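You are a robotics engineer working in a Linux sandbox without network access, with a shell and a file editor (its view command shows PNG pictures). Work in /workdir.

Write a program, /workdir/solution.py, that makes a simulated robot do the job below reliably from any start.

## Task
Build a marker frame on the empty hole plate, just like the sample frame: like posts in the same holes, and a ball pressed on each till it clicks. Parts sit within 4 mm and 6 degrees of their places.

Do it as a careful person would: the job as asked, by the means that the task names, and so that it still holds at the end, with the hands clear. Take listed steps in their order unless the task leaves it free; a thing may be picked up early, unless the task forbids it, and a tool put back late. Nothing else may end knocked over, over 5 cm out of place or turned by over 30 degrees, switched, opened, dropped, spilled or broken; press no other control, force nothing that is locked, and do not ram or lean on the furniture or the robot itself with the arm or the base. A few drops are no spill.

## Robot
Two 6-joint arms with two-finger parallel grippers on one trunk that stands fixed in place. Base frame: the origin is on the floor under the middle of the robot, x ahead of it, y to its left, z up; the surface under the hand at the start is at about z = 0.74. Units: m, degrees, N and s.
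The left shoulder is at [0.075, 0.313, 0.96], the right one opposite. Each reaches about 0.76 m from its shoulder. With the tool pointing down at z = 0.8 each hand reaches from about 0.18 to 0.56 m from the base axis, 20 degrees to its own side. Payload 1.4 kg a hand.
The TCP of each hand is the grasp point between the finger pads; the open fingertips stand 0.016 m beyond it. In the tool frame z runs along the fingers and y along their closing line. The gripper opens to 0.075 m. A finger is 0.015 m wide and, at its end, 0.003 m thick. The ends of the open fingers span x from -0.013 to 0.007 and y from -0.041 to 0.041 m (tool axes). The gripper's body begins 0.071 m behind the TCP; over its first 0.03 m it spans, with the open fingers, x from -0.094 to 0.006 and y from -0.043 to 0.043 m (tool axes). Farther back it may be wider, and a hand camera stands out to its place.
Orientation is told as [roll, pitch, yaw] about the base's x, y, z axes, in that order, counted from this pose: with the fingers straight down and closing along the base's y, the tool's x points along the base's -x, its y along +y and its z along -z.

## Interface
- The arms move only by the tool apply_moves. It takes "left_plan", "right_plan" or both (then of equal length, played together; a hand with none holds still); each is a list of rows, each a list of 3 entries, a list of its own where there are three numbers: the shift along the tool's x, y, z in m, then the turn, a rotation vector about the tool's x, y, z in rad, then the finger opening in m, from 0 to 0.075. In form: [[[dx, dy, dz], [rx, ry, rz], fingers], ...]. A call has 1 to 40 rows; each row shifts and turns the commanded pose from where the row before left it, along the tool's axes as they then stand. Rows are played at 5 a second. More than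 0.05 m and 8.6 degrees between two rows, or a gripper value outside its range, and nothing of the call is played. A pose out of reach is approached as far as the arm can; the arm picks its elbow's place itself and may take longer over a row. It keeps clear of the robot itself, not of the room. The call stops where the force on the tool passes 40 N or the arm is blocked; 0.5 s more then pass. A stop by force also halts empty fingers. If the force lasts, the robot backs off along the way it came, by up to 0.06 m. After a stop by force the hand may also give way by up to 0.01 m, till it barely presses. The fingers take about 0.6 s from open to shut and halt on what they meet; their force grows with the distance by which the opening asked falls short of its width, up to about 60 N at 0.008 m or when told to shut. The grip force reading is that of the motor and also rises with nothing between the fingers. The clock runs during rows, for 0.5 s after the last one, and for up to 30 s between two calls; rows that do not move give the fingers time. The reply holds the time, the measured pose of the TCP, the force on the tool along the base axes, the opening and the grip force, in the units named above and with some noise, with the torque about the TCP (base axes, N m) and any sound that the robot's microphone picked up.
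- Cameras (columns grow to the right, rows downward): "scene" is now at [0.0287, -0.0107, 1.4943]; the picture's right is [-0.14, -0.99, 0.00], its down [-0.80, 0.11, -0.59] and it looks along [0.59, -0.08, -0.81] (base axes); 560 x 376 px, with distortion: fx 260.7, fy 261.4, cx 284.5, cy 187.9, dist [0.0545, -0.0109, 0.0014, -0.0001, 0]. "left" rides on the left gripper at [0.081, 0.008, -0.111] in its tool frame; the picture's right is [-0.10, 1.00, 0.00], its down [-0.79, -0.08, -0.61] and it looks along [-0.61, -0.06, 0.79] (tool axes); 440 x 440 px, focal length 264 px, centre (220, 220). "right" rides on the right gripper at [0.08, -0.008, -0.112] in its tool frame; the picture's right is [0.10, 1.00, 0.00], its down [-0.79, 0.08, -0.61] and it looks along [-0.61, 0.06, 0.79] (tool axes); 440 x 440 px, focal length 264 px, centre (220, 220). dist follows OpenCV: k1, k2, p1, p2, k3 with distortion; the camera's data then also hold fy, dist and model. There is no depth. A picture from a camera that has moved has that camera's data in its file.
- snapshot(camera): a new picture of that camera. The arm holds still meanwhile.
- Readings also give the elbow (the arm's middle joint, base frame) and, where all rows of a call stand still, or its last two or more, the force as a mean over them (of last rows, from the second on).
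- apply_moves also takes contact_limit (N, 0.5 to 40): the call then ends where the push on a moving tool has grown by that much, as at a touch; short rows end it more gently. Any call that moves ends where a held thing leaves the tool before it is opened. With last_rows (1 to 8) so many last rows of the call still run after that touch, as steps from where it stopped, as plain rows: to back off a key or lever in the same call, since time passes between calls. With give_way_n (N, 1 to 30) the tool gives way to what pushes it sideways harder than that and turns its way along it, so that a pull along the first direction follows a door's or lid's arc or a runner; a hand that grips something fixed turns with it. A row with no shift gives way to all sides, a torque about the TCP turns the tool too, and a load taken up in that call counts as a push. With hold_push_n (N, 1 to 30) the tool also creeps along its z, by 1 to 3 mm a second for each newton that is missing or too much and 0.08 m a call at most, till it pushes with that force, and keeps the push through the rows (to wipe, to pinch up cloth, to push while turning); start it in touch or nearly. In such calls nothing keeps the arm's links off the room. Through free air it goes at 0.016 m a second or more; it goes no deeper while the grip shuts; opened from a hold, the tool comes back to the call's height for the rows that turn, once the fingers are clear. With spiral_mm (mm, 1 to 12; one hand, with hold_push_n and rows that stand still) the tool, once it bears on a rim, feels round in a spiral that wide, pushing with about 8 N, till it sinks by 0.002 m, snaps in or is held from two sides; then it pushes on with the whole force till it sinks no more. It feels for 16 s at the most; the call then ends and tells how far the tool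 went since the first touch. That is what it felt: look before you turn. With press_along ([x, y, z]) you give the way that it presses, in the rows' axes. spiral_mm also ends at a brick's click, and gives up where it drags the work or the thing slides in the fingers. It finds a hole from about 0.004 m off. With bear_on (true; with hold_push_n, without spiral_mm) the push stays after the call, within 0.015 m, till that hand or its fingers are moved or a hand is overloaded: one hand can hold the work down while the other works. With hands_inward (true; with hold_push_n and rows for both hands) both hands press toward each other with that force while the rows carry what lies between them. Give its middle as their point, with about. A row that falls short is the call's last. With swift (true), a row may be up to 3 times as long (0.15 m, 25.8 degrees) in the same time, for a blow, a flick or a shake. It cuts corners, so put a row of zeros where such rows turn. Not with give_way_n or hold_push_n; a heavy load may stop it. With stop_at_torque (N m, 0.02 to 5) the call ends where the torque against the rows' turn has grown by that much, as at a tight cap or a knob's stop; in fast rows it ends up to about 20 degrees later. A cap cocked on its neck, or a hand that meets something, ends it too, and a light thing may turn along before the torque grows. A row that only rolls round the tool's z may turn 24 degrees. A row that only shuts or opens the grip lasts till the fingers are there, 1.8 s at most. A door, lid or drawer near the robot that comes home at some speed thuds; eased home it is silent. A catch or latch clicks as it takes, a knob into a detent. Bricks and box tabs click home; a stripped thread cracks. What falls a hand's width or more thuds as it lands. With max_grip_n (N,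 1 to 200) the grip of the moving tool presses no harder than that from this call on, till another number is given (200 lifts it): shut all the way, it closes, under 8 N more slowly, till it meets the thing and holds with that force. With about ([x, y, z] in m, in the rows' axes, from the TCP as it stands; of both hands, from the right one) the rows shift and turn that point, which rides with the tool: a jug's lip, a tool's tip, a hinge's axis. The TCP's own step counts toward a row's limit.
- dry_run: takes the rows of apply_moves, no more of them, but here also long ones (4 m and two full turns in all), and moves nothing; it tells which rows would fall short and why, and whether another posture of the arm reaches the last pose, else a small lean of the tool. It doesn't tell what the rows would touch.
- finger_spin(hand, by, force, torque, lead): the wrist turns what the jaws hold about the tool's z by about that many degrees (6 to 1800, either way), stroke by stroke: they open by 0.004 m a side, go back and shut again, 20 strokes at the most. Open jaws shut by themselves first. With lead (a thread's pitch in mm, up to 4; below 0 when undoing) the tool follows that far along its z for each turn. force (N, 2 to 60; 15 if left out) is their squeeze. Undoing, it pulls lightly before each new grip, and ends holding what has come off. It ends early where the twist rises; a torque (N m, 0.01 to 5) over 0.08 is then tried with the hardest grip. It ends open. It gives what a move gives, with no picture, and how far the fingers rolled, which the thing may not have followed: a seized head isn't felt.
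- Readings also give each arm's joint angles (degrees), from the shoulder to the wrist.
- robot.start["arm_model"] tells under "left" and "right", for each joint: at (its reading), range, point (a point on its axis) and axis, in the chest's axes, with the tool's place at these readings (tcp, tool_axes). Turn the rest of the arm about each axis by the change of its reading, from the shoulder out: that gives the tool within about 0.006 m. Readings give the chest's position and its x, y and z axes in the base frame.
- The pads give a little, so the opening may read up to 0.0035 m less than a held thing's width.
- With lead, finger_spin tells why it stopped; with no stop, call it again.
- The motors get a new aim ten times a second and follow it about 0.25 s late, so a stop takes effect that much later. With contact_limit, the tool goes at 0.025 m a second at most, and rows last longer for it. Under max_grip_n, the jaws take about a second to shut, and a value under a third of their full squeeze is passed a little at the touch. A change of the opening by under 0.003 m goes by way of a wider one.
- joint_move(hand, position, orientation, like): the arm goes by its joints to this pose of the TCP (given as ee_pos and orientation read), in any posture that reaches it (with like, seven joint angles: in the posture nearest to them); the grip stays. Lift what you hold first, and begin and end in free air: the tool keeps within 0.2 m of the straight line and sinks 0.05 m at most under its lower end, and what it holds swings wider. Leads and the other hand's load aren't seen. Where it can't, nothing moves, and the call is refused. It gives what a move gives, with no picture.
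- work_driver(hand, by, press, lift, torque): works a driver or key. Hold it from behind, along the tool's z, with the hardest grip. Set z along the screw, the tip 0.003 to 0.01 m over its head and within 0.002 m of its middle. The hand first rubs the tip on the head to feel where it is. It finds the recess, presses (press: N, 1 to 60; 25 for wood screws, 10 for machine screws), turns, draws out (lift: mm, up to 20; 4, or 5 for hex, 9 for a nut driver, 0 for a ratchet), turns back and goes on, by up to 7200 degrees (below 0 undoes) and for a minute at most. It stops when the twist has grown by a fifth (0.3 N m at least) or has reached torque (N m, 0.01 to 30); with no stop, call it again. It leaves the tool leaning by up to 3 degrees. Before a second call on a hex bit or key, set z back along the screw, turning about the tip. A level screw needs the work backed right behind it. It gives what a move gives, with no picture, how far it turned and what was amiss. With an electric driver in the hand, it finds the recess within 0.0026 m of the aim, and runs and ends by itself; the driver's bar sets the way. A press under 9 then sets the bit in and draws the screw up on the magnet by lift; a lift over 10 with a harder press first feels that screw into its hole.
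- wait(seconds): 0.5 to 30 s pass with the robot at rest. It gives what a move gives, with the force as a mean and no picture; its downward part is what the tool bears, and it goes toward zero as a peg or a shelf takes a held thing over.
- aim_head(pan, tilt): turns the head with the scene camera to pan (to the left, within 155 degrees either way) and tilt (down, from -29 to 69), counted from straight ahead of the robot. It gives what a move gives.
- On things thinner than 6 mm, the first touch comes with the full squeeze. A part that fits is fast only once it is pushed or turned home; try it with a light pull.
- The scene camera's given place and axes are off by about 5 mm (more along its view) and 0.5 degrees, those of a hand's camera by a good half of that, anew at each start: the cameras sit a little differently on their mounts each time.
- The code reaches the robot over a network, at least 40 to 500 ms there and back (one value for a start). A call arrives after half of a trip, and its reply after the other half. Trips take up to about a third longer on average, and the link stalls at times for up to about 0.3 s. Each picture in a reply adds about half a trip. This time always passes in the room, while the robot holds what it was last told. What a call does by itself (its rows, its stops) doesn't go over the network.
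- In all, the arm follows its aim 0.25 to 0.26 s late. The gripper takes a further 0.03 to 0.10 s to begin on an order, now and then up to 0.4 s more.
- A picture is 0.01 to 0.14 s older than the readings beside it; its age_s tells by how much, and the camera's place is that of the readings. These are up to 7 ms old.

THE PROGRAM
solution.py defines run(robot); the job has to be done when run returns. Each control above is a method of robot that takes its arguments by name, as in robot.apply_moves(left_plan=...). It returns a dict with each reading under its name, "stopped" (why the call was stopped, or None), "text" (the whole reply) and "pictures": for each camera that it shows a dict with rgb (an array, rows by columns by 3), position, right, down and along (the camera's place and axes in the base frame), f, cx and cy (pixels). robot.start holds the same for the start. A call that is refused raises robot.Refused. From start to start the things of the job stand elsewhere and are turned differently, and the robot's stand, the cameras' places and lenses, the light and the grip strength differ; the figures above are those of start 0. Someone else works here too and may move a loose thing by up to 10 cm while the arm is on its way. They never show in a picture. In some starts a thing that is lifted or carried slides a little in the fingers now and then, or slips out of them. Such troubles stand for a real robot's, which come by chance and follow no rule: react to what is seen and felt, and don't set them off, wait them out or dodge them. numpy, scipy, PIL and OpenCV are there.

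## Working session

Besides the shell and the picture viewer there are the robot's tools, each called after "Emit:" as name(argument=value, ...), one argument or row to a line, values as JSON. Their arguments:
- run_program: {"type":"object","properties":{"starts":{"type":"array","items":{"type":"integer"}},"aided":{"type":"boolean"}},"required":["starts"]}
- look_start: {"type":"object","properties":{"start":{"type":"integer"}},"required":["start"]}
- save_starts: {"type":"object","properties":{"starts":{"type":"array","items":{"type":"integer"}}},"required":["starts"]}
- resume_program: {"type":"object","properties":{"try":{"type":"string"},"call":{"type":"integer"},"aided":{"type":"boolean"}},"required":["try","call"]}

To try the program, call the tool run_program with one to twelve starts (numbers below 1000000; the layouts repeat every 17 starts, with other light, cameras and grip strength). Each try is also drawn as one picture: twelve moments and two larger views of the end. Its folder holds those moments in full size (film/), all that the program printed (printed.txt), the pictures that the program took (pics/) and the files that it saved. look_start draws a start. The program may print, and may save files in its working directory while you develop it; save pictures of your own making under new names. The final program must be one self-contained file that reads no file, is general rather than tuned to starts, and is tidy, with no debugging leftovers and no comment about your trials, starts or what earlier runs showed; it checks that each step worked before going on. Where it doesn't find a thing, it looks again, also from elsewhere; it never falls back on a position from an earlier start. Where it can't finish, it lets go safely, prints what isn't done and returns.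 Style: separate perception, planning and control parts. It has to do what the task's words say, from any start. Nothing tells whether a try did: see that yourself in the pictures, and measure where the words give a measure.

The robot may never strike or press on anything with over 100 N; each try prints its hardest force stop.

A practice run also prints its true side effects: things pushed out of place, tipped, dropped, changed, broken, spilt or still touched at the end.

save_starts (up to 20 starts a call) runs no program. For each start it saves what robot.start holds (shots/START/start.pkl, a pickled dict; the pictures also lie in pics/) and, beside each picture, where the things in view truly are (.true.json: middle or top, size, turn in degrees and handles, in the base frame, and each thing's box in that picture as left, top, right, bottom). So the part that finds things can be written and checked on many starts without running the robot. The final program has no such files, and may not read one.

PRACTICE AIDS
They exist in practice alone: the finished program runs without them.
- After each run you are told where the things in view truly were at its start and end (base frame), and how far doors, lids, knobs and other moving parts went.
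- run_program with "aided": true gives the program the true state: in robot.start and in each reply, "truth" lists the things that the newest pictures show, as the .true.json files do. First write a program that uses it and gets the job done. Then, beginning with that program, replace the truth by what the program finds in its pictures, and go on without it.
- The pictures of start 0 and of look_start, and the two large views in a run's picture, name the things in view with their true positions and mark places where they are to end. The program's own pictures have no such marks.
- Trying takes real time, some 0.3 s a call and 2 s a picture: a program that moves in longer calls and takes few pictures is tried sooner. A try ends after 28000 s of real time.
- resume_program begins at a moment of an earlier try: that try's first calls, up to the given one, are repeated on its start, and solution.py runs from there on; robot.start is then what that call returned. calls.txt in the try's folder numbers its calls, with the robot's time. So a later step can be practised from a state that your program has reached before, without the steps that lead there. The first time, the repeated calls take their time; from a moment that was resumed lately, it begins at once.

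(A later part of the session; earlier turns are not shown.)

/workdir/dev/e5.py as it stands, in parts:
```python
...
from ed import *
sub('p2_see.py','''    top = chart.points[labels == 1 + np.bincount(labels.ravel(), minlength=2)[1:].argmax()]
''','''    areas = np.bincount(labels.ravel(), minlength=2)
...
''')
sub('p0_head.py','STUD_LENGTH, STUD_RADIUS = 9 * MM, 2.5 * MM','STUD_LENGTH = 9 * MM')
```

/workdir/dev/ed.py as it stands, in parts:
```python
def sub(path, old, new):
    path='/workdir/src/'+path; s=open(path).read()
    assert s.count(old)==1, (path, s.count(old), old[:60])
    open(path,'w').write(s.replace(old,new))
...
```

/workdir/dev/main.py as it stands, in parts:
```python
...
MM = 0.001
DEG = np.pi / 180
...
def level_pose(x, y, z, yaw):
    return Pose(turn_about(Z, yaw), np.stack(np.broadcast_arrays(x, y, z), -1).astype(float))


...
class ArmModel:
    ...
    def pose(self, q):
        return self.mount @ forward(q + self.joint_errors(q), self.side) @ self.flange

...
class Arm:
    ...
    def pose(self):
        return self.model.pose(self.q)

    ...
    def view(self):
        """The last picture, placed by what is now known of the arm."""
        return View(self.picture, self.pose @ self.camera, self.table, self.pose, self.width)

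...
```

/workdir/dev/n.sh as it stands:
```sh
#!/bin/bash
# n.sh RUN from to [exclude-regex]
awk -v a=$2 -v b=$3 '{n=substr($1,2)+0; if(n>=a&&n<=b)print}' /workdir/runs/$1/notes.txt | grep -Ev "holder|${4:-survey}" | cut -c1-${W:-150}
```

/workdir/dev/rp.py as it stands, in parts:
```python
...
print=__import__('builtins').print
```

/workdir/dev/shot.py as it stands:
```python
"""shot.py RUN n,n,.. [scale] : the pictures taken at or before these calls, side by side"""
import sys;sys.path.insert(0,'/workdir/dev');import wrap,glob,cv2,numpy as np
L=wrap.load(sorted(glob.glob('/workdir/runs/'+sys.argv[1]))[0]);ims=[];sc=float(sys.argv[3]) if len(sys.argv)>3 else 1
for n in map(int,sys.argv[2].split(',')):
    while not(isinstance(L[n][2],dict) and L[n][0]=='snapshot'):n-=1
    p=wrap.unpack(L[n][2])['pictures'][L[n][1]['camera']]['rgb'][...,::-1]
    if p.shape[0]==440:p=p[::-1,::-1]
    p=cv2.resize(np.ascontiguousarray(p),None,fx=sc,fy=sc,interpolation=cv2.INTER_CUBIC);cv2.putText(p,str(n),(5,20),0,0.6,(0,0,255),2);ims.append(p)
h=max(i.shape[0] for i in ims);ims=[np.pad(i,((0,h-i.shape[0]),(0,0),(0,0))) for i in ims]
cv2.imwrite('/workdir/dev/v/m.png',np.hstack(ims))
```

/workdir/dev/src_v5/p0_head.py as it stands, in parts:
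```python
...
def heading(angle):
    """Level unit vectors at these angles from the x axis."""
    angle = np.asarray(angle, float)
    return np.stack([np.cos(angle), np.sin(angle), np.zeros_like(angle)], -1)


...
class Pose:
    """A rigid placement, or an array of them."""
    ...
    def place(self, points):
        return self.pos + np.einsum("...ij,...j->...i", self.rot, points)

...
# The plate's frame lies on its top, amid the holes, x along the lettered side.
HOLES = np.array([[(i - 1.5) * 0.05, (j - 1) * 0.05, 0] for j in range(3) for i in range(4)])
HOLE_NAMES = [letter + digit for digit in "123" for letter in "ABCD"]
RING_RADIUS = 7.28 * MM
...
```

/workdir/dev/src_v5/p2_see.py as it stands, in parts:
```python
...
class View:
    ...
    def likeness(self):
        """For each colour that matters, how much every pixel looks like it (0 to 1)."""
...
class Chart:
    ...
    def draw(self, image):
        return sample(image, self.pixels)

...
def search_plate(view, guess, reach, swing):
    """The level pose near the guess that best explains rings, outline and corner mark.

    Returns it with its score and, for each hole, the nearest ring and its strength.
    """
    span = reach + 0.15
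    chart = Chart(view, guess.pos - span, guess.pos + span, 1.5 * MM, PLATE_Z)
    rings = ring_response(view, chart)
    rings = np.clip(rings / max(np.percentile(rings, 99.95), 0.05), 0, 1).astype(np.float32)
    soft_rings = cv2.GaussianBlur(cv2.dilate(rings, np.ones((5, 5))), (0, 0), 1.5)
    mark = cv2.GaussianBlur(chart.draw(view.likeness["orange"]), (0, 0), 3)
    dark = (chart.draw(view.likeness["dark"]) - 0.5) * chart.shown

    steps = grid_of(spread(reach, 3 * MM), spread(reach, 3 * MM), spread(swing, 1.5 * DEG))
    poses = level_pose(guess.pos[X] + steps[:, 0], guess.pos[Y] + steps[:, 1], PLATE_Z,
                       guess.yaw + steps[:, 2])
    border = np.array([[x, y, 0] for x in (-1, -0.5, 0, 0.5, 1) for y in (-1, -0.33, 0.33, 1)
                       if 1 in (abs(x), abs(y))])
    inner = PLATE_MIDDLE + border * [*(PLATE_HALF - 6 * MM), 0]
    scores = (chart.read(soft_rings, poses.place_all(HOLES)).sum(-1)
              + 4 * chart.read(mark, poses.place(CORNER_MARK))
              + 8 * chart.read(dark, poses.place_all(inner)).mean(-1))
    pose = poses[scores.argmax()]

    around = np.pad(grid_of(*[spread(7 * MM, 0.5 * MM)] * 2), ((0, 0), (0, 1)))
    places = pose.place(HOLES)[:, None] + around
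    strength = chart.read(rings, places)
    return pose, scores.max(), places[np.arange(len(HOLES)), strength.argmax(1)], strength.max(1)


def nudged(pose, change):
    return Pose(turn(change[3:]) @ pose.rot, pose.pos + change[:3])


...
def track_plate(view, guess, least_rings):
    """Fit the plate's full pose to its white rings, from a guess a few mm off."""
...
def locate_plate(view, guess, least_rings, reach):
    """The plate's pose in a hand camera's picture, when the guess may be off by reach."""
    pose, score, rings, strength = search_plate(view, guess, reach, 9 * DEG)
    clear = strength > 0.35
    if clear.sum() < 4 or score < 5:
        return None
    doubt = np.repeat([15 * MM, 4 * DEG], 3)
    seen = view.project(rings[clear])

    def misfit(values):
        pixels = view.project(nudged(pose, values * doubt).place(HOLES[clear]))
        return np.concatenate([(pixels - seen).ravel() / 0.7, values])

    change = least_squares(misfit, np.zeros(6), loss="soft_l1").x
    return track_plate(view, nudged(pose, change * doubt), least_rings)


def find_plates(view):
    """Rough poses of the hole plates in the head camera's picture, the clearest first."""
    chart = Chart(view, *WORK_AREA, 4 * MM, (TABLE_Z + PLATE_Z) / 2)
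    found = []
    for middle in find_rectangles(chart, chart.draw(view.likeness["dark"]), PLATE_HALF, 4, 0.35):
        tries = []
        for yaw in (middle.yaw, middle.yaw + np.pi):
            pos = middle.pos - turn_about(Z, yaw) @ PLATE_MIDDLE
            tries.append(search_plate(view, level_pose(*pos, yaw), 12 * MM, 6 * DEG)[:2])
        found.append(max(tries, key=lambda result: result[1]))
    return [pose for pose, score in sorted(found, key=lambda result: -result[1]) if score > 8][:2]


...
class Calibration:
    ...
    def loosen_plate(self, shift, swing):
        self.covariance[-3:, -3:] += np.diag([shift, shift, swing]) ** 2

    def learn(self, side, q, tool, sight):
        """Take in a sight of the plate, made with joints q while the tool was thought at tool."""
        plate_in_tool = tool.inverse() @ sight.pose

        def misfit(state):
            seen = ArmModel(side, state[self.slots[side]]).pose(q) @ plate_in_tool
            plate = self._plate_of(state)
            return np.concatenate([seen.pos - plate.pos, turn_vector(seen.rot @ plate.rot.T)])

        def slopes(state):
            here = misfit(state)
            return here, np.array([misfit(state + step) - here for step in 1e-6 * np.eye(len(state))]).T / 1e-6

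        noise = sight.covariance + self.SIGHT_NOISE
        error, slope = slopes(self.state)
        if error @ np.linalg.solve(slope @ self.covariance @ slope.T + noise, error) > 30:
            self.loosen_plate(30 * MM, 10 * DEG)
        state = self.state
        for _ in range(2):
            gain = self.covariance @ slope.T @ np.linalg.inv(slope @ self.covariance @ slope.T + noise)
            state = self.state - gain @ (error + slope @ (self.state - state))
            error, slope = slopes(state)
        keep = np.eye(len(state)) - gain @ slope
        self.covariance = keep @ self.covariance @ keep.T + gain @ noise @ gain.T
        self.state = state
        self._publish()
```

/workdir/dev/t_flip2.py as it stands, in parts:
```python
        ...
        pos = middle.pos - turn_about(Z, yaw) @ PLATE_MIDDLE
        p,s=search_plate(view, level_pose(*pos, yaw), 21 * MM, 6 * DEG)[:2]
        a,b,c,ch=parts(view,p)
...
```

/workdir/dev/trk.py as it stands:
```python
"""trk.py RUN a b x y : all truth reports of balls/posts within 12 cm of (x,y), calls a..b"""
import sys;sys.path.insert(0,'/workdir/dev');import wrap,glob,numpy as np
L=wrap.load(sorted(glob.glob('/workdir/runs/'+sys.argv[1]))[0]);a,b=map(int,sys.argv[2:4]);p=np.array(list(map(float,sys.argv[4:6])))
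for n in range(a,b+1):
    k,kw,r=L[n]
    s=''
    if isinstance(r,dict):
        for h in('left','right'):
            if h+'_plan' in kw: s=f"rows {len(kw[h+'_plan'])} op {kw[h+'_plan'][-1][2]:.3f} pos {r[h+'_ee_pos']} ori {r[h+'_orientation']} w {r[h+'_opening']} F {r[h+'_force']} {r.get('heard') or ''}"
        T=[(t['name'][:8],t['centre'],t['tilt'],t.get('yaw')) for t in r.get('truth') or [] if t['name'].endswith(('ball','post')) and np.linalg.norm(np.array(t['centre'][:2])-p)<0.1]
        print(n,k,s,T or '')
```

View /workdir/dev/v/m.png

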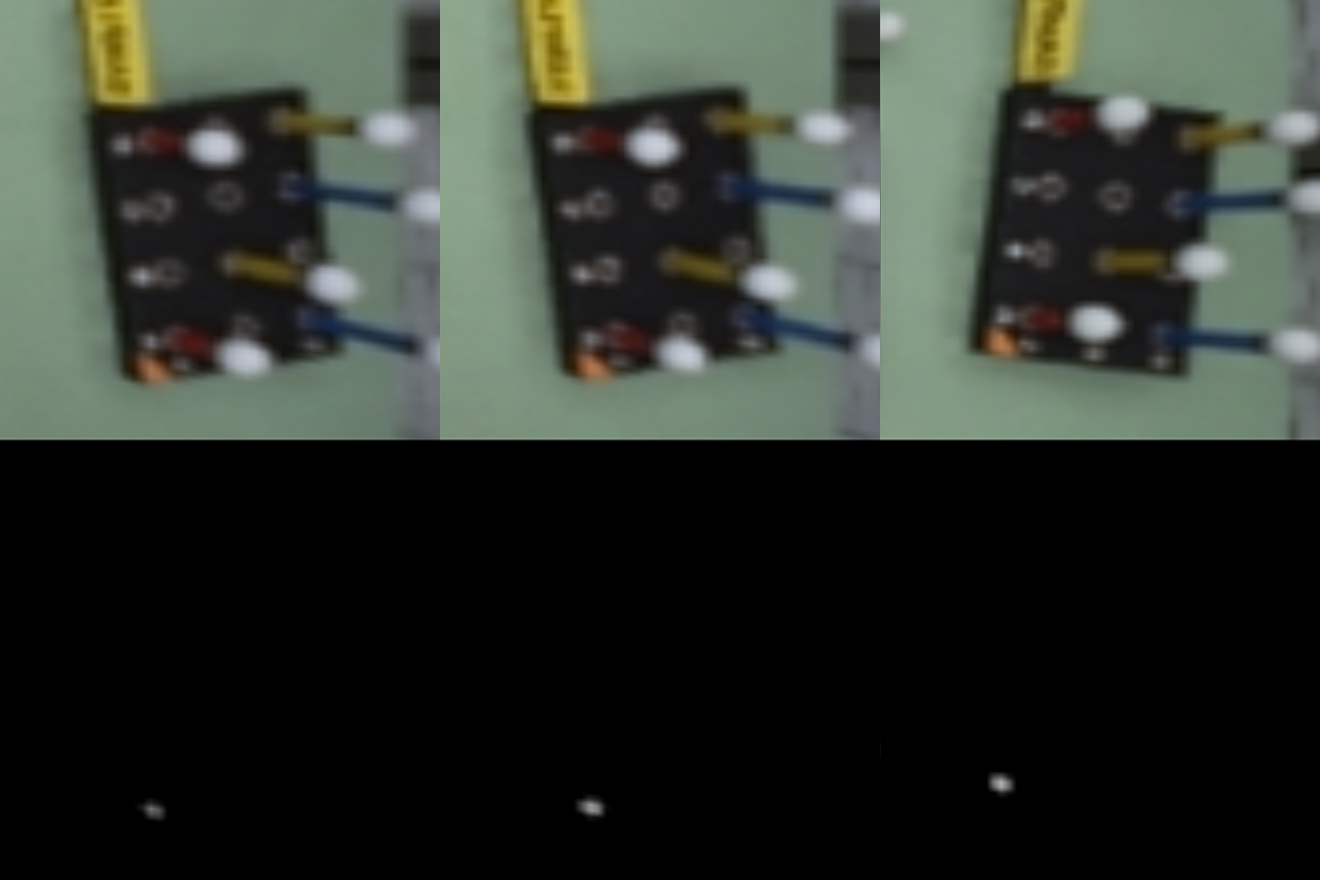

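```bash
cd /workdir; cat dev/ed.py; python3 - <<'E'
import sys;sys.path.insert(0,'dev')
from ed import *
sub('p2_see.py','''    mark = cv2.GaussianBlur(chart.draw(view.likeness["orange"]), (0, 0), 3)
''','''    mark = cv2.GaussianBlur(chart.draw(view.likeness["orange"]), (0, 0), 3)
    mark /= max(mark.max(), 0.2)
''')
sub('p2_see.py','level_pose(*pos, yaw), 12 * MM, 6 * DEG)','level_pose(*pos, yaw), 21 * MM, 6 * DEG)')
sub('p2_see.py','if score > 8][:2]','if score > 7][:2]')
E
bash dev/build.sh; W=200 bash dev/n.sh 028_start102 0 60 'xxxx'; python3 dev/shot.py 028_start102 38,40 1.5
```

```text
def sub(path, old, new):
    path='/workdir/src/'+path; s=open(path).read()
    assert s.count(old)==1, (path, s.count(old), old[:60])
    open(path,'w').write(s.replace(old,new))
def between(path, a, b, new):
    path='/workdir/src/'+path; s=open(path).read(); i=s.index(a); j=s.index(b,i) if b else len(s)
    open(path,'w').write(s[:i]+new+s[j:])
[10] survey 2 s@[348.7 223.5 755. ] s@[472.1 334.8 755. ] m@[475.5 236.5 760. ] m@[523.  280.5 760. ] l@[529.  240.5 760. ] l@[528.  196.5 760. ] b@[ 642. -218.  760.] b@[ 414. -288.  760.] b@[ 412. -
[12]l shift [ 1.21 -0.15 -3.79] 
[14]l shift [ 1.2  -0.15 -3.66] 
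[18]r shift [-1.86 -1.67  1.8 ] 
[20]r shift [-1.85 -1.63  1.89] 
[24]l plate 12 [-6.33 10.73  2.22] [-1.8   0.1   1.26] 
[26]l plate 9 [-0.2   0.23  0.98] [-0.13 -0.19 -0.17] 
[28]l plate 11 [ 0.17 -1.38  0.73] [-0.11 -0.07 -0.07] 
[30]l plate 10 [-2.49 -0.65 -0.15] [-0.21  0.24 -0.17] 
[32]l plate 11 [0.51 0.3  0.11] [ 0.01 -0.02  0.11] 
[34]l plate 11 [ 0.27 -0.58  0.53] [-0.11 -0.01  0.11] 
[38]r plate 8 [-33.6  -56.08  -7.42] [-2.18  3.78 -2.42] 
[40]r plate 12 [31.66 38.55 -0.31] [-0.65  0.33  0.21] 
[42]r plate 9 [-1.25 -1.37 -0.81] [ 0.03  0.16 -0.04] 
[44]r plate 12 [-0.08  0.76  0.32] [-0.02 -0.08  0.05] 
[46]r plate 11 [-0.07 -0.16  0.3 ] [ 0.14 -0.05 -0.01] 
[48]r plate 12 [ 0.04 -1.3  -0.29] [ 0.    0.04 -0.07] 
[51] survey 2 s@[348.7 223.5 755. ] s@[472.1 334.8 755. ] m@[475.5 236.5 760. ] m@[523.  280.5 760. ] l@[528. 240. 760.] l@[528.  196.5 760. ] b@[ 642. -218.  760.] b@[ 412.5 -288.   760. ] b@[ 536.5 
[51] head shift [13.27 17.52  0.  ] 
[52] survey 2 s@[362.7 241.5 755. ] s@[484.6 351.3 755. ] m@[536.5 298.  760. ] m@[489.5 254.5 760. ] l@[541.5 258.  760. ] l@[542.  214.5 760. ] b@[ 654.5 -200.   760. ] b@[ 426. -270.  760.] b@[ 550
[52] MOVE 1 m@[536.5 298.  760. ] medium post at D3 33.00 3.36 True None 
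[54] study 1.10 0.94 m@[519.9 293.8 760. ] 
[54] study 1.00 0.57 m@[538.4 256.2 766.5]ax[-0.45  0.89 -0.  ] 
[57] survey 2 m@[519.9 293.8 760. ] s@[362.7 241.5 755. ] s@[484.6 351.3 755. ] m@[489.5 254.5 760. ] l@[542. 258. 760.] l@[542.  214.5 760. ] b@[ 654.5 -200.   760. ] b@[ 426. -270.  760.] b@[ 550. -
[57] MOVE 1 m@[519.9 293.8 760. ] medium post at D3 36.00 2.79 True None 
[59] study 1.10 1.00 m@[520.5 293.6 760. ] 
[59] study 1.00 0.60 m@[550.3 271.3 766.5]ax[-0.8  0.6  0. ] 
```

View /workdir/dev/v/m.png

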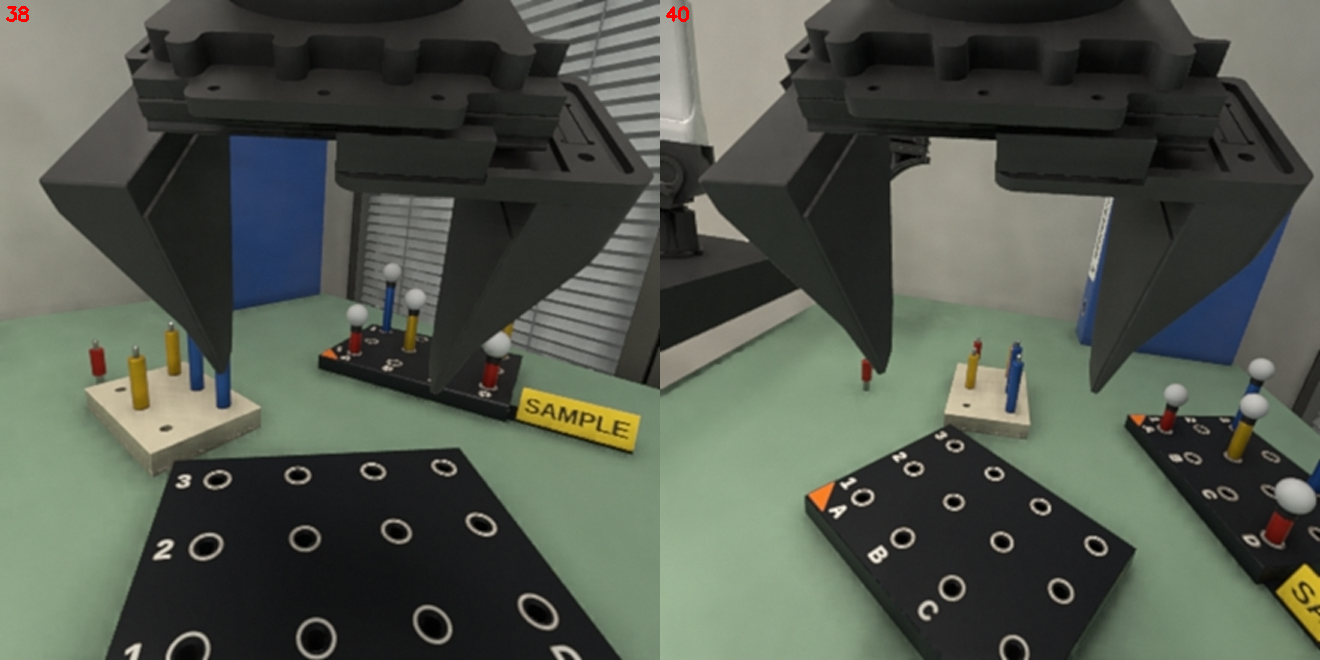

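```bash
cd /workdir; grep -h "head shift" runs/02[3-8]*/notes.txt | sed 's/.*\[\(.*\)\].*/\1/' | python3 -c "
import sys,numpy as np
a=np.array([[float(x) for x in l.split()] for l in sys.stdin]);print(a.mean(0),a.std(0),np.sort(np.hypot(a[:,0],a[:,1]))[-12:].round(1))"; grep -H " plate [0-9]" runs/02[3-8]*/notes.txt | python3 -c "
import sys,re,numpy as np
for l in sys.stdin:
    m=re.match(r'runs/(\S+)/notes.txt:\[(\d+)\](.) plate (\d+) \[(.*?)\] \[(.*?)\]',l)
    d=np.array(m[5].split(),float)
    if np.hypot(*d[:2])>(28 if int(m[2])<50 else 5): print(m[1],m[2],m[3],m[4],d,m[6])
"; grep -c "plate not seen" runs/02[5-8]*/notes.txt | grep -v ":0"; cat dev/rp.py dev/replay.py | head -60
```

```text
[1.56560976 1.99756098 0.        ] [7.16849239 5.72599157 0.        ] [ 9.3  9.3 10.5 11.  11.2 11.5 12.3 14.  15.7 16.7 20.7 22. ]
025_start43 395 l 8 [-2.96  5.06 -0.19]  0.09  0.06 -2.96
026_start51 386 r 4 [4.42 3.06 1.61] 0.05 0.74 0.47
028_start102 38 r 8 [-33.6  -56.08  -7.42] -2.18  3.78 -2.42
028_start102 40 r 12 [31.66 38.55 -0.31] -0.65  0.33  0.21
028_start102 83 l 12 [-20.15  -2.86  -0.25]  0.02  0.05 -0.12
028_start102 121 l 12 [-11.15  -0.77   0.21]  0.05 -0.04  0.41
runs/025_start48/notes.txt:5
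runs/026_start52/notes.txt:1
runs/026_start55/notes.txt:4
runs/027_start69/notes.txt:2
runs/027_start72/notes.txt:7
runs/027_start82/notes.txt:3
runs/028_start102/notes.txt:2
runs/028_start103/notes.txt:1
runs/028_start106/notes.txt:6
runs/028_start111/notes.txt:6
"""Replay a run offline with current code, collecting views and fits."""
import sys,glob,io,contextlib;sys.path.insert(0,'/workdir/dev')
import main,wrap
from main import *
np.set_printoptions(precision=2,suppress=True,linewidth=200)
def rundir(r): return sorted(glob.glob(f'/workdir/runs/{r}*'))[0]
def draw(view,parts,centre,half=45,sc=4,plate=None,gain=1.0):
    c=view.project(centre).round().astype(int)
    M=np.array([[-sc,0,(half+c[0])*sc],[0,-sc,(half+c[1])*sc]],float)
    if view.tool is None: M=np.array([[sc,0,(half-c[0])*sc],[0,sc,(half-c[1])*sc]],float)
    im=cv2.warpAffine(np.clip(view.rgb[...,::-1]*150*gain,0,255).astype(np.uint8),M,(2*half*sc,)*2,flags=cv2.INTER_CUBIC)
    def pts(P,col):
        for u in view.project(P)@M[:,:2].T+M[:,2]: cv2.circle(im,tuple(int(x) for x in np.clip(u*16,-1e6,1e6)),16,col,-1,cv2.LINE_AA,4)
    for p,col in zip(parts,[(0,255,0),(255,0,255),(255,255,0)]*9):
        for piece in outline(view.eye,p,dot(view.eye-p.origin,p.axis)): pts(piece[1],col)
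        if p.kind is not BALL: pts(arc(p.tip,4*MM,*across(p.axis),np.arange(12)*30*DEG)[0],col)
    if plate is not None: pts(plate.place((HOLES[:,None]+heading(np.arange(12)*30*DEG)*RING_RADIUS).reshape(-1,3)),(0,0,255))
    return im
def sheet(ims,cols,out='/workdir/dev/v/m.png'):
    ims=list(ims)
    while len(ims)%cols:ims.append(ims[0]*0)
    cv2.imwrite(out,np.vstack([np.hstack(ims[i:i+cols]) for i in range(0,len(ims),cols)]))
import pickle
KIND={k.name:k for k in POSTS+(BALL,)}
def fancy(x):
    if isinstance(x,tuple) and x and isinstance(x[0],str):
        if x[0]=='Pose':return Pose(*x[1:])
        if x[0]=='Part':return Part(KIND[x[1]],*x[2:])
        if x[0]=='Slot':return Slot(KIND[x[1]],x[2],KIND[x[3]])
        if x[0]=='Layout':
            a=[fancy(y) for y in x[1:]];return Layout(TABLE,a[0],a[1],tuple(a[2]),frozenset(a[3]),*map(tuple,a[4:]))
    return [fancy(y) for y in x] if isinstance(x,list) else x
def views(pattern,keep=lambda e:True):
    for f in sorted(glob.glob(f'/workdir/runs/{pattern}/views*.pkl')):
        for e in pickle.load(open(f,'rb')):
            e=dict(e,run=f.split('/')[-2],args=fancy(e['args']),result=fancy(e['result']),layout=fancy(e['layout']))
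            if keep(e):
                p,c,t,tool,o=e['view'];e['view']=View(wrap.unpack(p)['pictures']['p'],fancy(c),t,fancy(tool),o);yield e
def true_part(e,part):
    T=[t for t in e['truth'] or [] if t['name'].endswith(part.kind.name)]
    t=min(T,key=lambda t:norm(np.array(t['centre'][:2])-part.middle[:2]),default=None)
    return t if t and norm(np.array(t['centre'][:2])-part.middle[:2])<0.03 else None
print=__import__('builtins').print
import sys,time;sys.path.insert(0,'/workdir/dev')
from rp import *
R=main.REC[0]=wrap.Rec(None,rundir(sys.argv[1]))
try: main.run(R)
except wrap.End as e: print(e)
```

```bash
cd /workdir; python3 - <<'E'
import sys;sys.path.insert(0,'dev')
from ed import *
sub('p2_see.py','''    return track_plate(view, nudged(pose, change * doubt), least_rings)
''','''    first = track_plate(view, nudged(pose, change * doubt), least_rings)
    if first is None:
        return None
    a_hole_off = first.pose.place(heading(np.arange(4) * 90 * DEG) * HOLE_PITCH)
    sights = [first] + [track_plate(view, Pose(first.pose.rot, pos), first.rings + 1) for pos in a_hole_off]
    return max(filter(None, sights), key=lambda sight: sight.rings)
''')
sub('p0_head.py','''HOLES = np.array([[(i - 1.5) * 0.05, (j - 1) * 0.05, 0] for j in range(3) for i in range(4)])
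''','''HOLE_PITCH = 50 * MM
HOLES = np.array([[i - 1.5, j - 1, 0] for j in range(3) for i in range(4)]) * HOLE_PITCH
''')
sub('p2_see.py','self.loosen_plate(30 * MM, 10 * DEG)','self.loosen_plate(100 * MM, 20 * DEG)')
E
bash dev/build.sh; python3 dev/replay.py 028_start102 | sed -n 1,22p | cut -c1-150; grep -H -B1 -A1 "plate not seen" runs/{025_start48,026_start55,027_start72,027_start82,028_start106}/notes.txt | cut -c1-170 | grep "not seen"
```

```text
[10] survey 2 s@[348.7 223.5 755. ] s@[472.1 334.8 755. ] m@[475.5 236.5 760. ] m@[523.  280.5 760. ] l@[529.  240.5 760. ] l@[528.  196.5 760. ] b@[ 
[12]l shift [ 1.21 -0.15 -3.79] 
[14]l shift [ 1.2  -0.15 -3.66] 
[18]r shift [-1.86 -1.67  1.8 ] 
[20]r shift [-1.85 -1.63  1.89] 
[24]l plate 12 [-6.33 10.73  2.22] [-1.8   0.1   1.26] 
[26]l plate 9 [-0.2   0.23  0.98] [-0.13 -0.2  -0.17] 
[28]l plate 11 [ 0.17 -1.38  0.73] [-0.11 -0.07 -0.07] 
[30]l plate 10 [-2.49 -0.65 -0.15] [-0.21  0.24 -0.17] 
[32]l plate 11 [0.52 0.3  0.11] [ 0.01 -0.02  0.11] 
[34]l plate 11 [ 0.27 -0.58  0.53] [-0.11 -0.01  0.11] 
[38]r plate 12 [ -2.7  -16.92 -10.92] [-2.16  3.77 -2.42] 
[40]r plate 12 [0.58 1.8  2.04] [ 0.09  0.02 -0.01] 
[42]r plate 9 [-0.29 -0.75 -0.8 ] [ 0.03  0.09 -0.02] 
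[44]r plate 12 [-0.23  1.01  0.38] [-0.03 -0.03  0.08] 
[46]r plate 11 [-0.05  0.19  0.24] [ 0.14 -0.02  0.01] 
[48]r plate 12 [ 0.01 -1.2  -0.21] [-0.    0.05 -0.06] 
[49]r OFF [ 0.91  2.33 -2.2   0.71  0.1   1.08] 
[51] survey 2 s@[348.7 223.5 755. ] s@[472.1 334.8 755. ] m@[475.5 236.5 760. ] m@[523.  280.5 760. ] l@[528. 240. 760.] l@[528.  196.5 760. ] b@[ 642
[51] head shift [ 1.25 17.78  0.  ] 
[52] survey 2 s@[350.7 241.5 755. ] s@[472.6 351.3 755. ] m@[477.  254.5 760. ] m@[524.5 299.5 760. ] l@[529.5 258.  760. ] l@[530.  214.5 760. ] b@[ 
[52] MOVE 1 m@[524.5 299.5 760. ] medium post at D3 33.00 2.67 True None 
runs/025_start48/notes.txt:[461]r plate not seen 
runs/025_start48/notes.txt:[463]r plate not seen 
runs/025_start48/notes.txt:[468]r plate not seen 
runs/025_start48/notes.txt:[472]r plate not seen 
runs/025_start48/notes.txt:[477]r plate not seen 
runs/026_start55/notes.txt:[155]l plate not seen 
runs/026_start55/notes.txt:[245]l plate not seen 
runs/026_start55/notes.txt:[269]l plate not seen 
runs/026_start55/notes.txt:[275]l plate not seen 
runs/027_start72/notes.txt:[38]r plate not seen 
runs/027_start72/notes.txt:[155]l plate not seen 
runs/027_start72/notes.txt:[158]l plate not seen 
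runs/027_start72/notes.txt:[261]l plate not seen 
runs/027_start72/notes.txt:[294]l plate not seen 
runs/027_start72/notes.txt:[448]l plate not seen 
runs/027_start72/notes.txt:[450]l plate not seen 
runs/027_start82/notes.txt:[380]r plate not seen 
runs/027_start82/notes.txt:[382]r plate not seen 
runs/027_start82/notes.txt:[384]r plate not seen 
runs/028_start106/notes.txt:[46]r plate not seen 
runs/028_start106/notes.txt:[153]l plate not seen 
runs/028_start106/notes.txt:[304]l plate not seen 
runs/028_start106/notes.txt:[450]l plate not seen 
runs/028_start106/notes.txt:[453]l plate not seen 
runs/028_start106/notes.txt:[455]l plate not seen 
```

```bash
cd /workdir; W=170 bash dev/n.sh 028_start106 140 160 'survey|refit|held'; echo; W=170 bash dev/n.sh 028_start106 255 310 'refit|held|steer'; echo;  W=170 bash dev/n.sh 028_start106 440 490 'survey|refit|held|steer'; python3 dev/shot.py 028_start106 46,153,304,450 0.9
```

```text
[140]l at 1.00 s@[572.  274.8 755. ] [ 1.32  2.75 -0.7 ] 
[140]l steer [ 2.16  0.49 -0.06] 
[140]l gripping [18.95  1.3  22.67] [-0.79 -0.   -0.61] 
[141]l gripped  F=[ 0.  0. -0.] w=11.1 
[144]l plate 4 [ 0.56 -1.94  0.04] [-0.04 -0.02  0.71] 
[146]l plate 4 [-0.56 -0.6   0.25] [-0.   -0.02  0.08] 
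[146]l steer [ 7.36 -3.15 -1.53] 
[147]l steer [ 6.45  0.08 -0.26] 
[148]l plate 4 [-0.28 -0.33 -0.2 ] [-0.03 -0.01 -0.03] 
[148]l steer [ 6.76 -0.06 -0.52] 
[148]       truth [('hole p', [0.637, 0.054, 0.75], 0), ('short ', [0.686, -0.017, 0.792], 1)] thought [0.6854, -0.0132, 0.7944] 
[149]l dipped [ -0.41   0.68 -13.48]  F=[ 6. -3. -1.] w=11.1 
[150]l plate 5 [-0.11 -0.01  1.06] [0.06 0.09 0.04] 
[150]l gap [-0.63  0.29  0.36]  F=[ 6. -3. -1.] w=11.1 
[152]l pushed 4 [-1.77 -0.39 -5.44]  F=[-1.  0. 10.] w=11.1 
[153]l plate not seen 
[153]l gap [-1.59 -0.35 -5.  ]  F=[-1.  0. 10.] w=11.1 
[153]       truth [('hole p', [0.637, 0.054, 0.75], 0), ('short ', [0.684, -0.017, 0.77], 1)] thought [0.6826, -0.0131, 0.768] 
[160] MOVE 1 m@[468.5 318.  760. ] medium post at D3 25.00 1.51 True None 

[255] survey 2 s@[540.4 288.5 755. ] b@[ 586. -230.  760.] b@[ 688. -176.  760.] b@[470.   0. 760.] b@[ 516. -262.  760.] b@[ 486. -220.  760.] b@[ 461.5 -131.3  772. ] 
[255] MOVE 1 s@[540.4 288.5 755. ] short post at D1 42.00 3.98 True None 
[257] study 1.04 1.00 s@[535.4 289.9 755. ] 
[257] study 1.00 0.65 s@[569.8 290.6 746.5]ax[-1.   -0.05  0.  ] 
[259]l at 1.00 s@[534.6 290.7 755. ] [ 0.83 -0.03 -0.32] 
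[261]l at 1.00 s@[534.4 290.9 755. ] [ 1.13 -0.04 -0.43] 
[261]l gripping [11.55  0.31 20.88] [-0.67  0.   -0.75] 
[262]l gripped  F=[ 0.  0. -0.] w=11.3 
[265]l plate 6 [ 0.18  0.18 -0.4 ] [0.06 0.02 0.03] 
[265] !! the short post has slipped out
[273] survey 2 s@[684.  138.5 760. ] b@[ 586. -230.  760.] b@[ 688.  -174.5  760. ] b@[470.   0. 760.] b@[ 516. -262.  760.] b@[ 486. -220.  760.] b@[ 460.  -131.3  772. 
[275]l plate 12 [0.57 0.97 0.12] [-0.08  0.11  0.05] 
[277]l plate 11 [0.69 1.27 0.28] [ 0.03 -0.03  0.17] 
[281]r plate 11 [ 0.22  0.39 -0.46] [-0.01  0.03  0.06] 
[283]r plate 10 [4.26 1.04 0.35] [-0.03  0.21  0.05] 
[285] inspect short post at A1 [0.9  0.96 1.   0.94] 
[285] inspect ball at A1 [0.   0.   0.01] 
[285] inspect short post at D1 [0.9  0.97 1.   1.  ] 
[285] inspect ball at D1 [0.02 0.01 0.   0.  ] 
[285] inspect medium post at B2 [1.   1.   1.   0.99] 
[285] inspect ball at B2 [0.1  0.09 0.   0.04] 
[285] inspect long post at A3 [1. 1. 1. 1.] 
[285] inspect ball at A3 [0.   0.14 0.05 0.07] 
[285] inspect long post at C3 [1. 1. 1. 1.] 
[285] inspect ball at C3 [0.19 0.04 0.   0.  ] 
[285] inspect medium post at D3 [1.   1.   1.   0.99] 
[285] inspect ball at D3 [0.14 0.03 0.   0.  ] 
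[286] survey 2 b@[ 586. -230.  760.] b@[ 688. -176.  760.] b@[470.   0. 760.] b@[ 516. -262.  760.] b@[ 486. -220.  760.] b@[ 461.5 -131.3  772. ] 
[286] MOVE 1 b@[ 461.5 -131.3  772. ] ball at A1 55.00 21.66 True None 
[288] settle 770.80 3.65 1.20 margin 39.71 
[288] study 0.94 0.69 b@[ 459.2 -130.   772. ] 
[290]l at 0.70 b@[ 443.4 -110.4  772. ] [ 16.22 -19.7   -0.18] 
[292]l at 0.73 b@[435.5 -99.8 772. ] [ 24.89 -29.87  -0.28] 
[292] settle 771.72 3.99 0.28 margin 102.19 
[292]l gripping [-0.17  0.52  4.88] [-0.82 -0.   -0.57] 
[293]l gripped  F=[-0. -0. -0.] w=22.8 
[296]l plate 3 [-2.76  0.5   0.06] [-0.02 -0.06  0.04] 
[296] post 0.94 [-0.87  0.42 -0.03] 
[298]l plate 3 [-1.87 -0.45  0.19] [-0.05 -0.04 -0.  ] 
[298] post 0.94 [-0.85  0.54 -0.04] 
[300]l plate 3 [-1.83 -0.56 -0.33] [ 0.07 -0.02 -0.04] 
[300] post 0.97 [-0.9   0.52 -0.04] 
[300]       truth [('hole p', [0.637, 0.054, 0.75], 0), ('short ', [0.684, -0.017, 0.77], 0), ('marker', [0.683, -0.016, 0.817], 0)] thought [0.6839, -0.0118, 0.8208] 
[301]l dipped [-0.16 -1.2  -0.77]  F=[-2.  1.  1.] w=22.8 
[302]l plate 3 [-1.84 -1.44 -0.99] [ 0.09  0.02 -0.03] 
[302] post 0.87 [-1.26  0.62 -0.06] 
[302]l gap [ 0.94 -0.36  9.01]  F=[-2.  1.  1.] w=22.8 
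[303]l pushed 5 [-1.67 -1.73 -5.42]  F=[ 0. -0.  8.] w=22.8 
[304]l plate not seen 
[304] post 0.45 [-0.48 -3.35  0.01] 
[304]l gap [-3.96  1.79  3.14]  F=[ 0. -0.  8.] w=22.8 
[305]l STOPPED stopped in row 5 (left hand): the arm was blocked; the commanded pose is now the measured one t: 542.9 left_ee_pos: [0.6787, -0.0212, 0.8331] left_orientat
[305]l pushed 9 [ 2.9  -0.71  4.16]  F=[-2.  0.  3.] w=22.8 
[307]l STOPPED stopped in row 7 (left hand): the arm was blocked; the commanded pose is now the measured one t: 546.4 left_ee_pos: [0.6768, -0.0191, 0.824] left_orientati
[307]l pushed 14 [ 1.05  1.43 -4.92]  F=[-2.  1. -1.] w=22.8 snap
[307]       truth [('hole p', [0.637, 0.054, 0.75], 0), ('short ', [0.683, -0.016, 0.77], 3), ('marker', [0.682, -0.016, 0.802], 0)] thought [0.682, -0.0115, 0.8042] 

[441]l at 0.88 b@[ 476.1 -213.4  760. ] [ 7.68 -9.62 -1.71] 
[444]l at 0.77 b@[ 478.4 -214.   760. ] [ 6.13 -7.53 -1.  ] 
[444] settle 758.85 3.72 1.15 margin 115.70 
[444]l gripping [-2.2   0.84  3.21] [-0.75 -0.02 -0.66] 
[445]l gripped  F=[-0. -0. -0.] w=22.3 
[448]l plate 4 [-0.71  1.67 -0.02] [0.04 0.05 0.04] 
[448] post 1.00 [-0.19  0.   -0.  ] 
[450]l plate not seen 
[450] post 1.00 [-1.34  1.37  0.  ] 
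[453]l plate not seen 
[453] post 1.00 [-0.96  1.12  0.  ] 
[455]l plate not seen 
[455] post 1.00 [-0.85  1.16  0.  ] 
[455]       truth [('hole p', [0.637, 0.054, 0.75], 0), ('short ', [0.683, 0.133, 0.77], 0), ('marker', [0.684, 0.133, 0.822], 1)] thought [0.6834, 0.1382, 0.8254] 
[456]l dipped [ 0.21 -1.34 -3.74]  F=[-1.  1.  0.] w=22.3 
[457]l plate 5 [-1.21  0.25 -0.9 ] [ 0.02  0.14 -0.02] 
[457] post 1.00 [-0.61  0.07 -0.01] 
[457]l gap [ 1.35 -0.45  6.27]  F=[-1.  1.  0.] w=22.3 
[458]l STOPPED stopped in row 5 (left hand): the arm was blocked; the commanded pose is now the measured one t: 802.9 left_ee_pos: [0.6782, 0.1319, 0.823] left_orientatio
[458]l pushed 9 [-0.65  0.37 -2.85]  F=[-1.  0.  1.] w=22.3 
[460]l STOPPED stopped in row 7 (left hand): the arm was blocked; the commanded pose is now the measured one t: 806.4 left_ee_pos: [0.6775, 0.1314, 0.8191] left_orientati
[460]l pushed 14 [-1.34 -0.12 -6.78]  F=[0. 1. 1.] w=22.3 snap
[460]       truth [('hole p', [0.637, 0.054, 0.75], 0), ('short ', [0.682, 0.133, 0.77], 2), ('marker', [0.682, 0.133, 0.802], 0)] thought [0.6805, 0.1375, 0.8045] 
[468] MOVE -1 b@[ 516. -262.  760.] ball at A3 39.00 3.62 True None 
[470] !! the ball is not where it was
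[478] MOVE -1 b@[ 430. -308.  760.] ball at A3 39.00 3.62 True None 
[480] settle 758.57 3.36 1.43 margin 39.18 
[480] study 0.92 0.78 b@[ 426.6 -310.1  760. ] 
[482]r at 0.91 b@[ 422.6 -310.8  760. ] [ 4.73  0.17 -1.38] 
[485]r at 0.87 b@[ 422.1 -309.9  760. ] [ 5.35  0.21 -1.48] 
[485] settle 759.65 3.99 0.35 margin 108.74 
[485]r gripping [-2.6  -0.06  3.76] [-0.63 -0.   -0.78] 
[486]r gripped  F=[-1. -1. -0.] w=22.9 
[489]r plate 12 [-0.51  1.03 -0.3 ] [-0.01  0.07  0.05] 
[489] post 0.92 [0.01 0.02 0.01] 
```

View /workdir/dev/v/m.png

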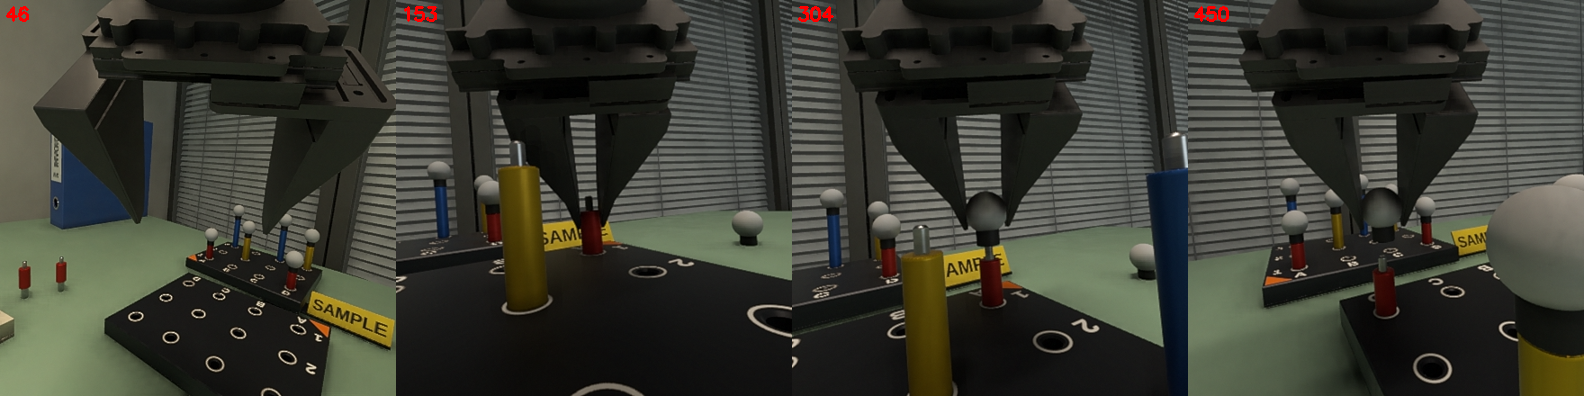

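```bash
cd /workdir; cat runs/028_start106/printed.txt | tail -12; sed -n 262,272p runs/028_start106/calls.txt | cut -c1-200; python3 dev/trk.py 028_start106 259 275 0.684 0.133; python3 dev/shot.py 028_start106 261,265,273 1; W=200 bash dev/n.sh 028_start108 112 150 'refit|held|steer'
```

```text
[265] !! the short post has slipped out
[470] !! the ball is not where it was
[514] !! The frame is complete.
262 443.4 s apply_moves
263 445.5 s apply_moves
264 450.7 s apply_moves
265 450.8 s snapshot
266 452.1 s apply_moves
267 453.2 s apply_moves
268 455.5 s apply_moves
269 462.4 s apply_moves
270 463.3 s joint_move
271 465.0 s apply_moves
272 465.9 s joint_move
259 snapshot  
260 apply_moves rows 3 op 0.033 pos [0.5335, 0.2865, 0.788] ori [-1.0, -45.1, -0.8] w 0.0333 F [0.3, -0.4, -0.2]  
261 snapshot  
262 apply_moves rows 2 op 0.000 pos [0.5337, 0.2861, 0.7882] ori [-1.0, -45.1, -0.9] w 0.0113 F [0.1, 0.0, -0.1]  
263 apply_moves rows 7 op 0.000 pos [0.5331, 0.2857, 0.809] ori [-1.0, -44.9, -0.9] w 0.0037 F [-0.8, 0.3, -0.9]  
264 apply_moves rows 22 op 0.000 pos [0.6781, 0.1309, 0.8346] ori [-1.9, -44.8, -12.5] w 0.0037 F [0.5, -0.2, -0.2]  [('short po', [0.681, 0.133, 0.789], 1, 150.0)]
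265 snapshot  [('short po', [0.681, 0.133, 0.789], 1, 150.0)]
266 apply_moves rows 2 op 0.000 pos [0.6781, 0.1313, 0.8347] ori [-2.0, -44.8, -12.5] w 0.0037 F [-1.7, -0.1, -0.4]  [('short po', [0.682, 0.133, 0.789], 1, 150.0)]
267 apply_moves rows 2 op 0.026 pos [0.6783, 0.1313, 0.8349] ori [-2.0, -44.8, -12.5] w 0.0257 F [0.0, 0.4, 1.1]  [('short po', [0.683, 0.133, 0.77], 0, 155.0)]
268 apply_moves rows 7 op 0.026 pos [0.6796, 0.1315, 0.8811] ori [-2.0, -45.1, -12.4] w 0.0257 F [-2.3, 0.7, -0.4]  [('short po', [0.683, 0.133, 0.77], 0, 155.0)]
269 apply_moves rows 30 op 0.026 pos [0.2722, 0.3979, 0.9599] ori [-0.1, -2.8, 9.4] w 0.0257 F [0.8, 0.2, 0.0]  [('short po', [0.683, 0.133, 0.77], 0, 155.0)]
270 joint_move  [('short po', [0.683, 0.133, 0.77], 0, 155.0)]
271 apply_moves rows 5 op 0.026 pos [0.2756, 0.3961, 0.9597] ori [-0.4, -3.5, 9.3] w 0.0257 F [0.3, -0.1, 0.1]  [('short po', [0.683, 0.133, 0.77], 0, 155.0)]
272 joint_move  [('short po', [0.683, 0.133, 0.77], 0, 155.0)]
273 snapshot  [('short po', [0.683, 0.133, 0.77], 0, 155.0)]
274 apply_moves rows 27 op 0.026 pos [0.5611, 0.0835, 0.9202] ori [-1.6, -33.4, -23.2] w 0.0257 F [0.3, -0.6, 0.9]  [('short po', [0.683, 0.133, 0.77], 0, 155.0)]
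275 snapshot  [('short po', [0.683, 0.133, 0.77], 0, 155.0)]
[113] survey 2 s@[611.  238.1 755. ] s@[402.6  12.  755. ] l@[516.  304.5 760. ] l@[532.2 266.4 755. ] b@[396.5  68.  760. ] b@[ 618. -124.  760.] b@[424.5 168.  760. ] b@[ 484. -286.  760.] b@[ 537.5
[113] MOVE 1 s@[402.6  12.  755. ] short post at A1 15.00 0.41 True None 
[115] study 1.04 1.00 s@[402.1   9.1 755. ] 
[115] study 0.89 0.52 s@[403.7   7.9 746.5]ax[ 0.69 -0.72 -0.  ] 
[117]l at 1.00 s@[400.9   7.9 755. ] [ 0.02 -0.02 -0.03] 
[119]l at 1.00 s@[401.1   8.2 755. ] [ 0.03 -0.03 -0.05] 
[119]l gripping [ 6.36 -0.16 25.06] [-0.26 -0.01 -0.97] 
[120]l gripped  F=[ 0. -0.  0.] w=11.7 
[123]l plate 10 [ 0.19  0.48 -0.27] [ 0.11 -0.01  0.03] 
[123] !! the short post has slipped out
[131] survey 2 s@[611.  238.1 755. ] s@[530.5 136.  760. ] l@[516.  304.5 760. ] l@[532.2 266.4 755. ] b@[396.  68. 760.] b@[424.5 168.  760. ] b@[ 616.5 -124.   760. ] b@[ 484. -286.  760.] b@[ 537.5
[133]l plate 11 [-0.25 -0.02 -0.16] [-0.11  0.06  0.02] 
[135]l plate 12 [-0.46 -0.53 -0.14] [ 0.06  0.03 -0.09] 
[139]r plate 12 [ 0.25 -0.42 -0.41] [-0.06  0.07 -0.05] 
[141]r plate 11 [-0.12 -0.26 -0.2 ] [-0.02 -0.   -0.05] 
[143] inspect short post at A1 [0.02 0.01 0.25] 
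[143] inspect ball at A1 [0.08 0.07 0.   0.  ] 
[143] inspect short post at D1 [0. 0. 0. 0.] 
[143] inspect ball at D1 [0.   0.09 0.   0.  ] 
[143] inspect medium post at B2 [1.   0.97 1.   1.  ] 
[143] inspect ball at B2 [0.02 0.02 0.09 0.19] 
[143] inspect long post at A3 [0. 0. 0. 0.] 
[143] inspect ball at A3 [0.04 0.   0.  ] 
[143] inspect long post at C3 [0. 0. 0. 0.] 
[143] inspect ball at C3 [0.   0.   0.   0.62] 
[143] inspect medium post at D3 [1.   0.98 1.   1.  ] 
[143] inspect ball at D3 [0.04] 
[144] survey 2 s@[611.  238.1 755. ] s@[530.5 136.  760. ] l@[516.  304.5 760. ] l@[532.2 266.4 755. ] b@[ 616.5 -124.   760. ] b@[396.5  68.  760. ] b@[424.5 168.  760. ] b@[ 484. -286.  760.] b@[ 53
[144] MOVE 1 l@[516.  304.5 760. ] long post at C3 39.00 2.82 True None 
[146] study 1.10 1.00 l@[512.9 303.7 760. ] 
[146] study 1.00 0.65 l@[565.7 277.9 766.5]ax[-0.9   0.44 -0.  ] 
[148]l at 0.90 l@[513.2 302.9 760. ] [-0.43  0.18  0.31] 
[150]l at 0.85 l@[513.8 302.9 760. ] [-0.76  0.31  0.56] 
[150]l gripping [30.78  0.86 45.85] [-0.63 -0.01 -0.77] 
```

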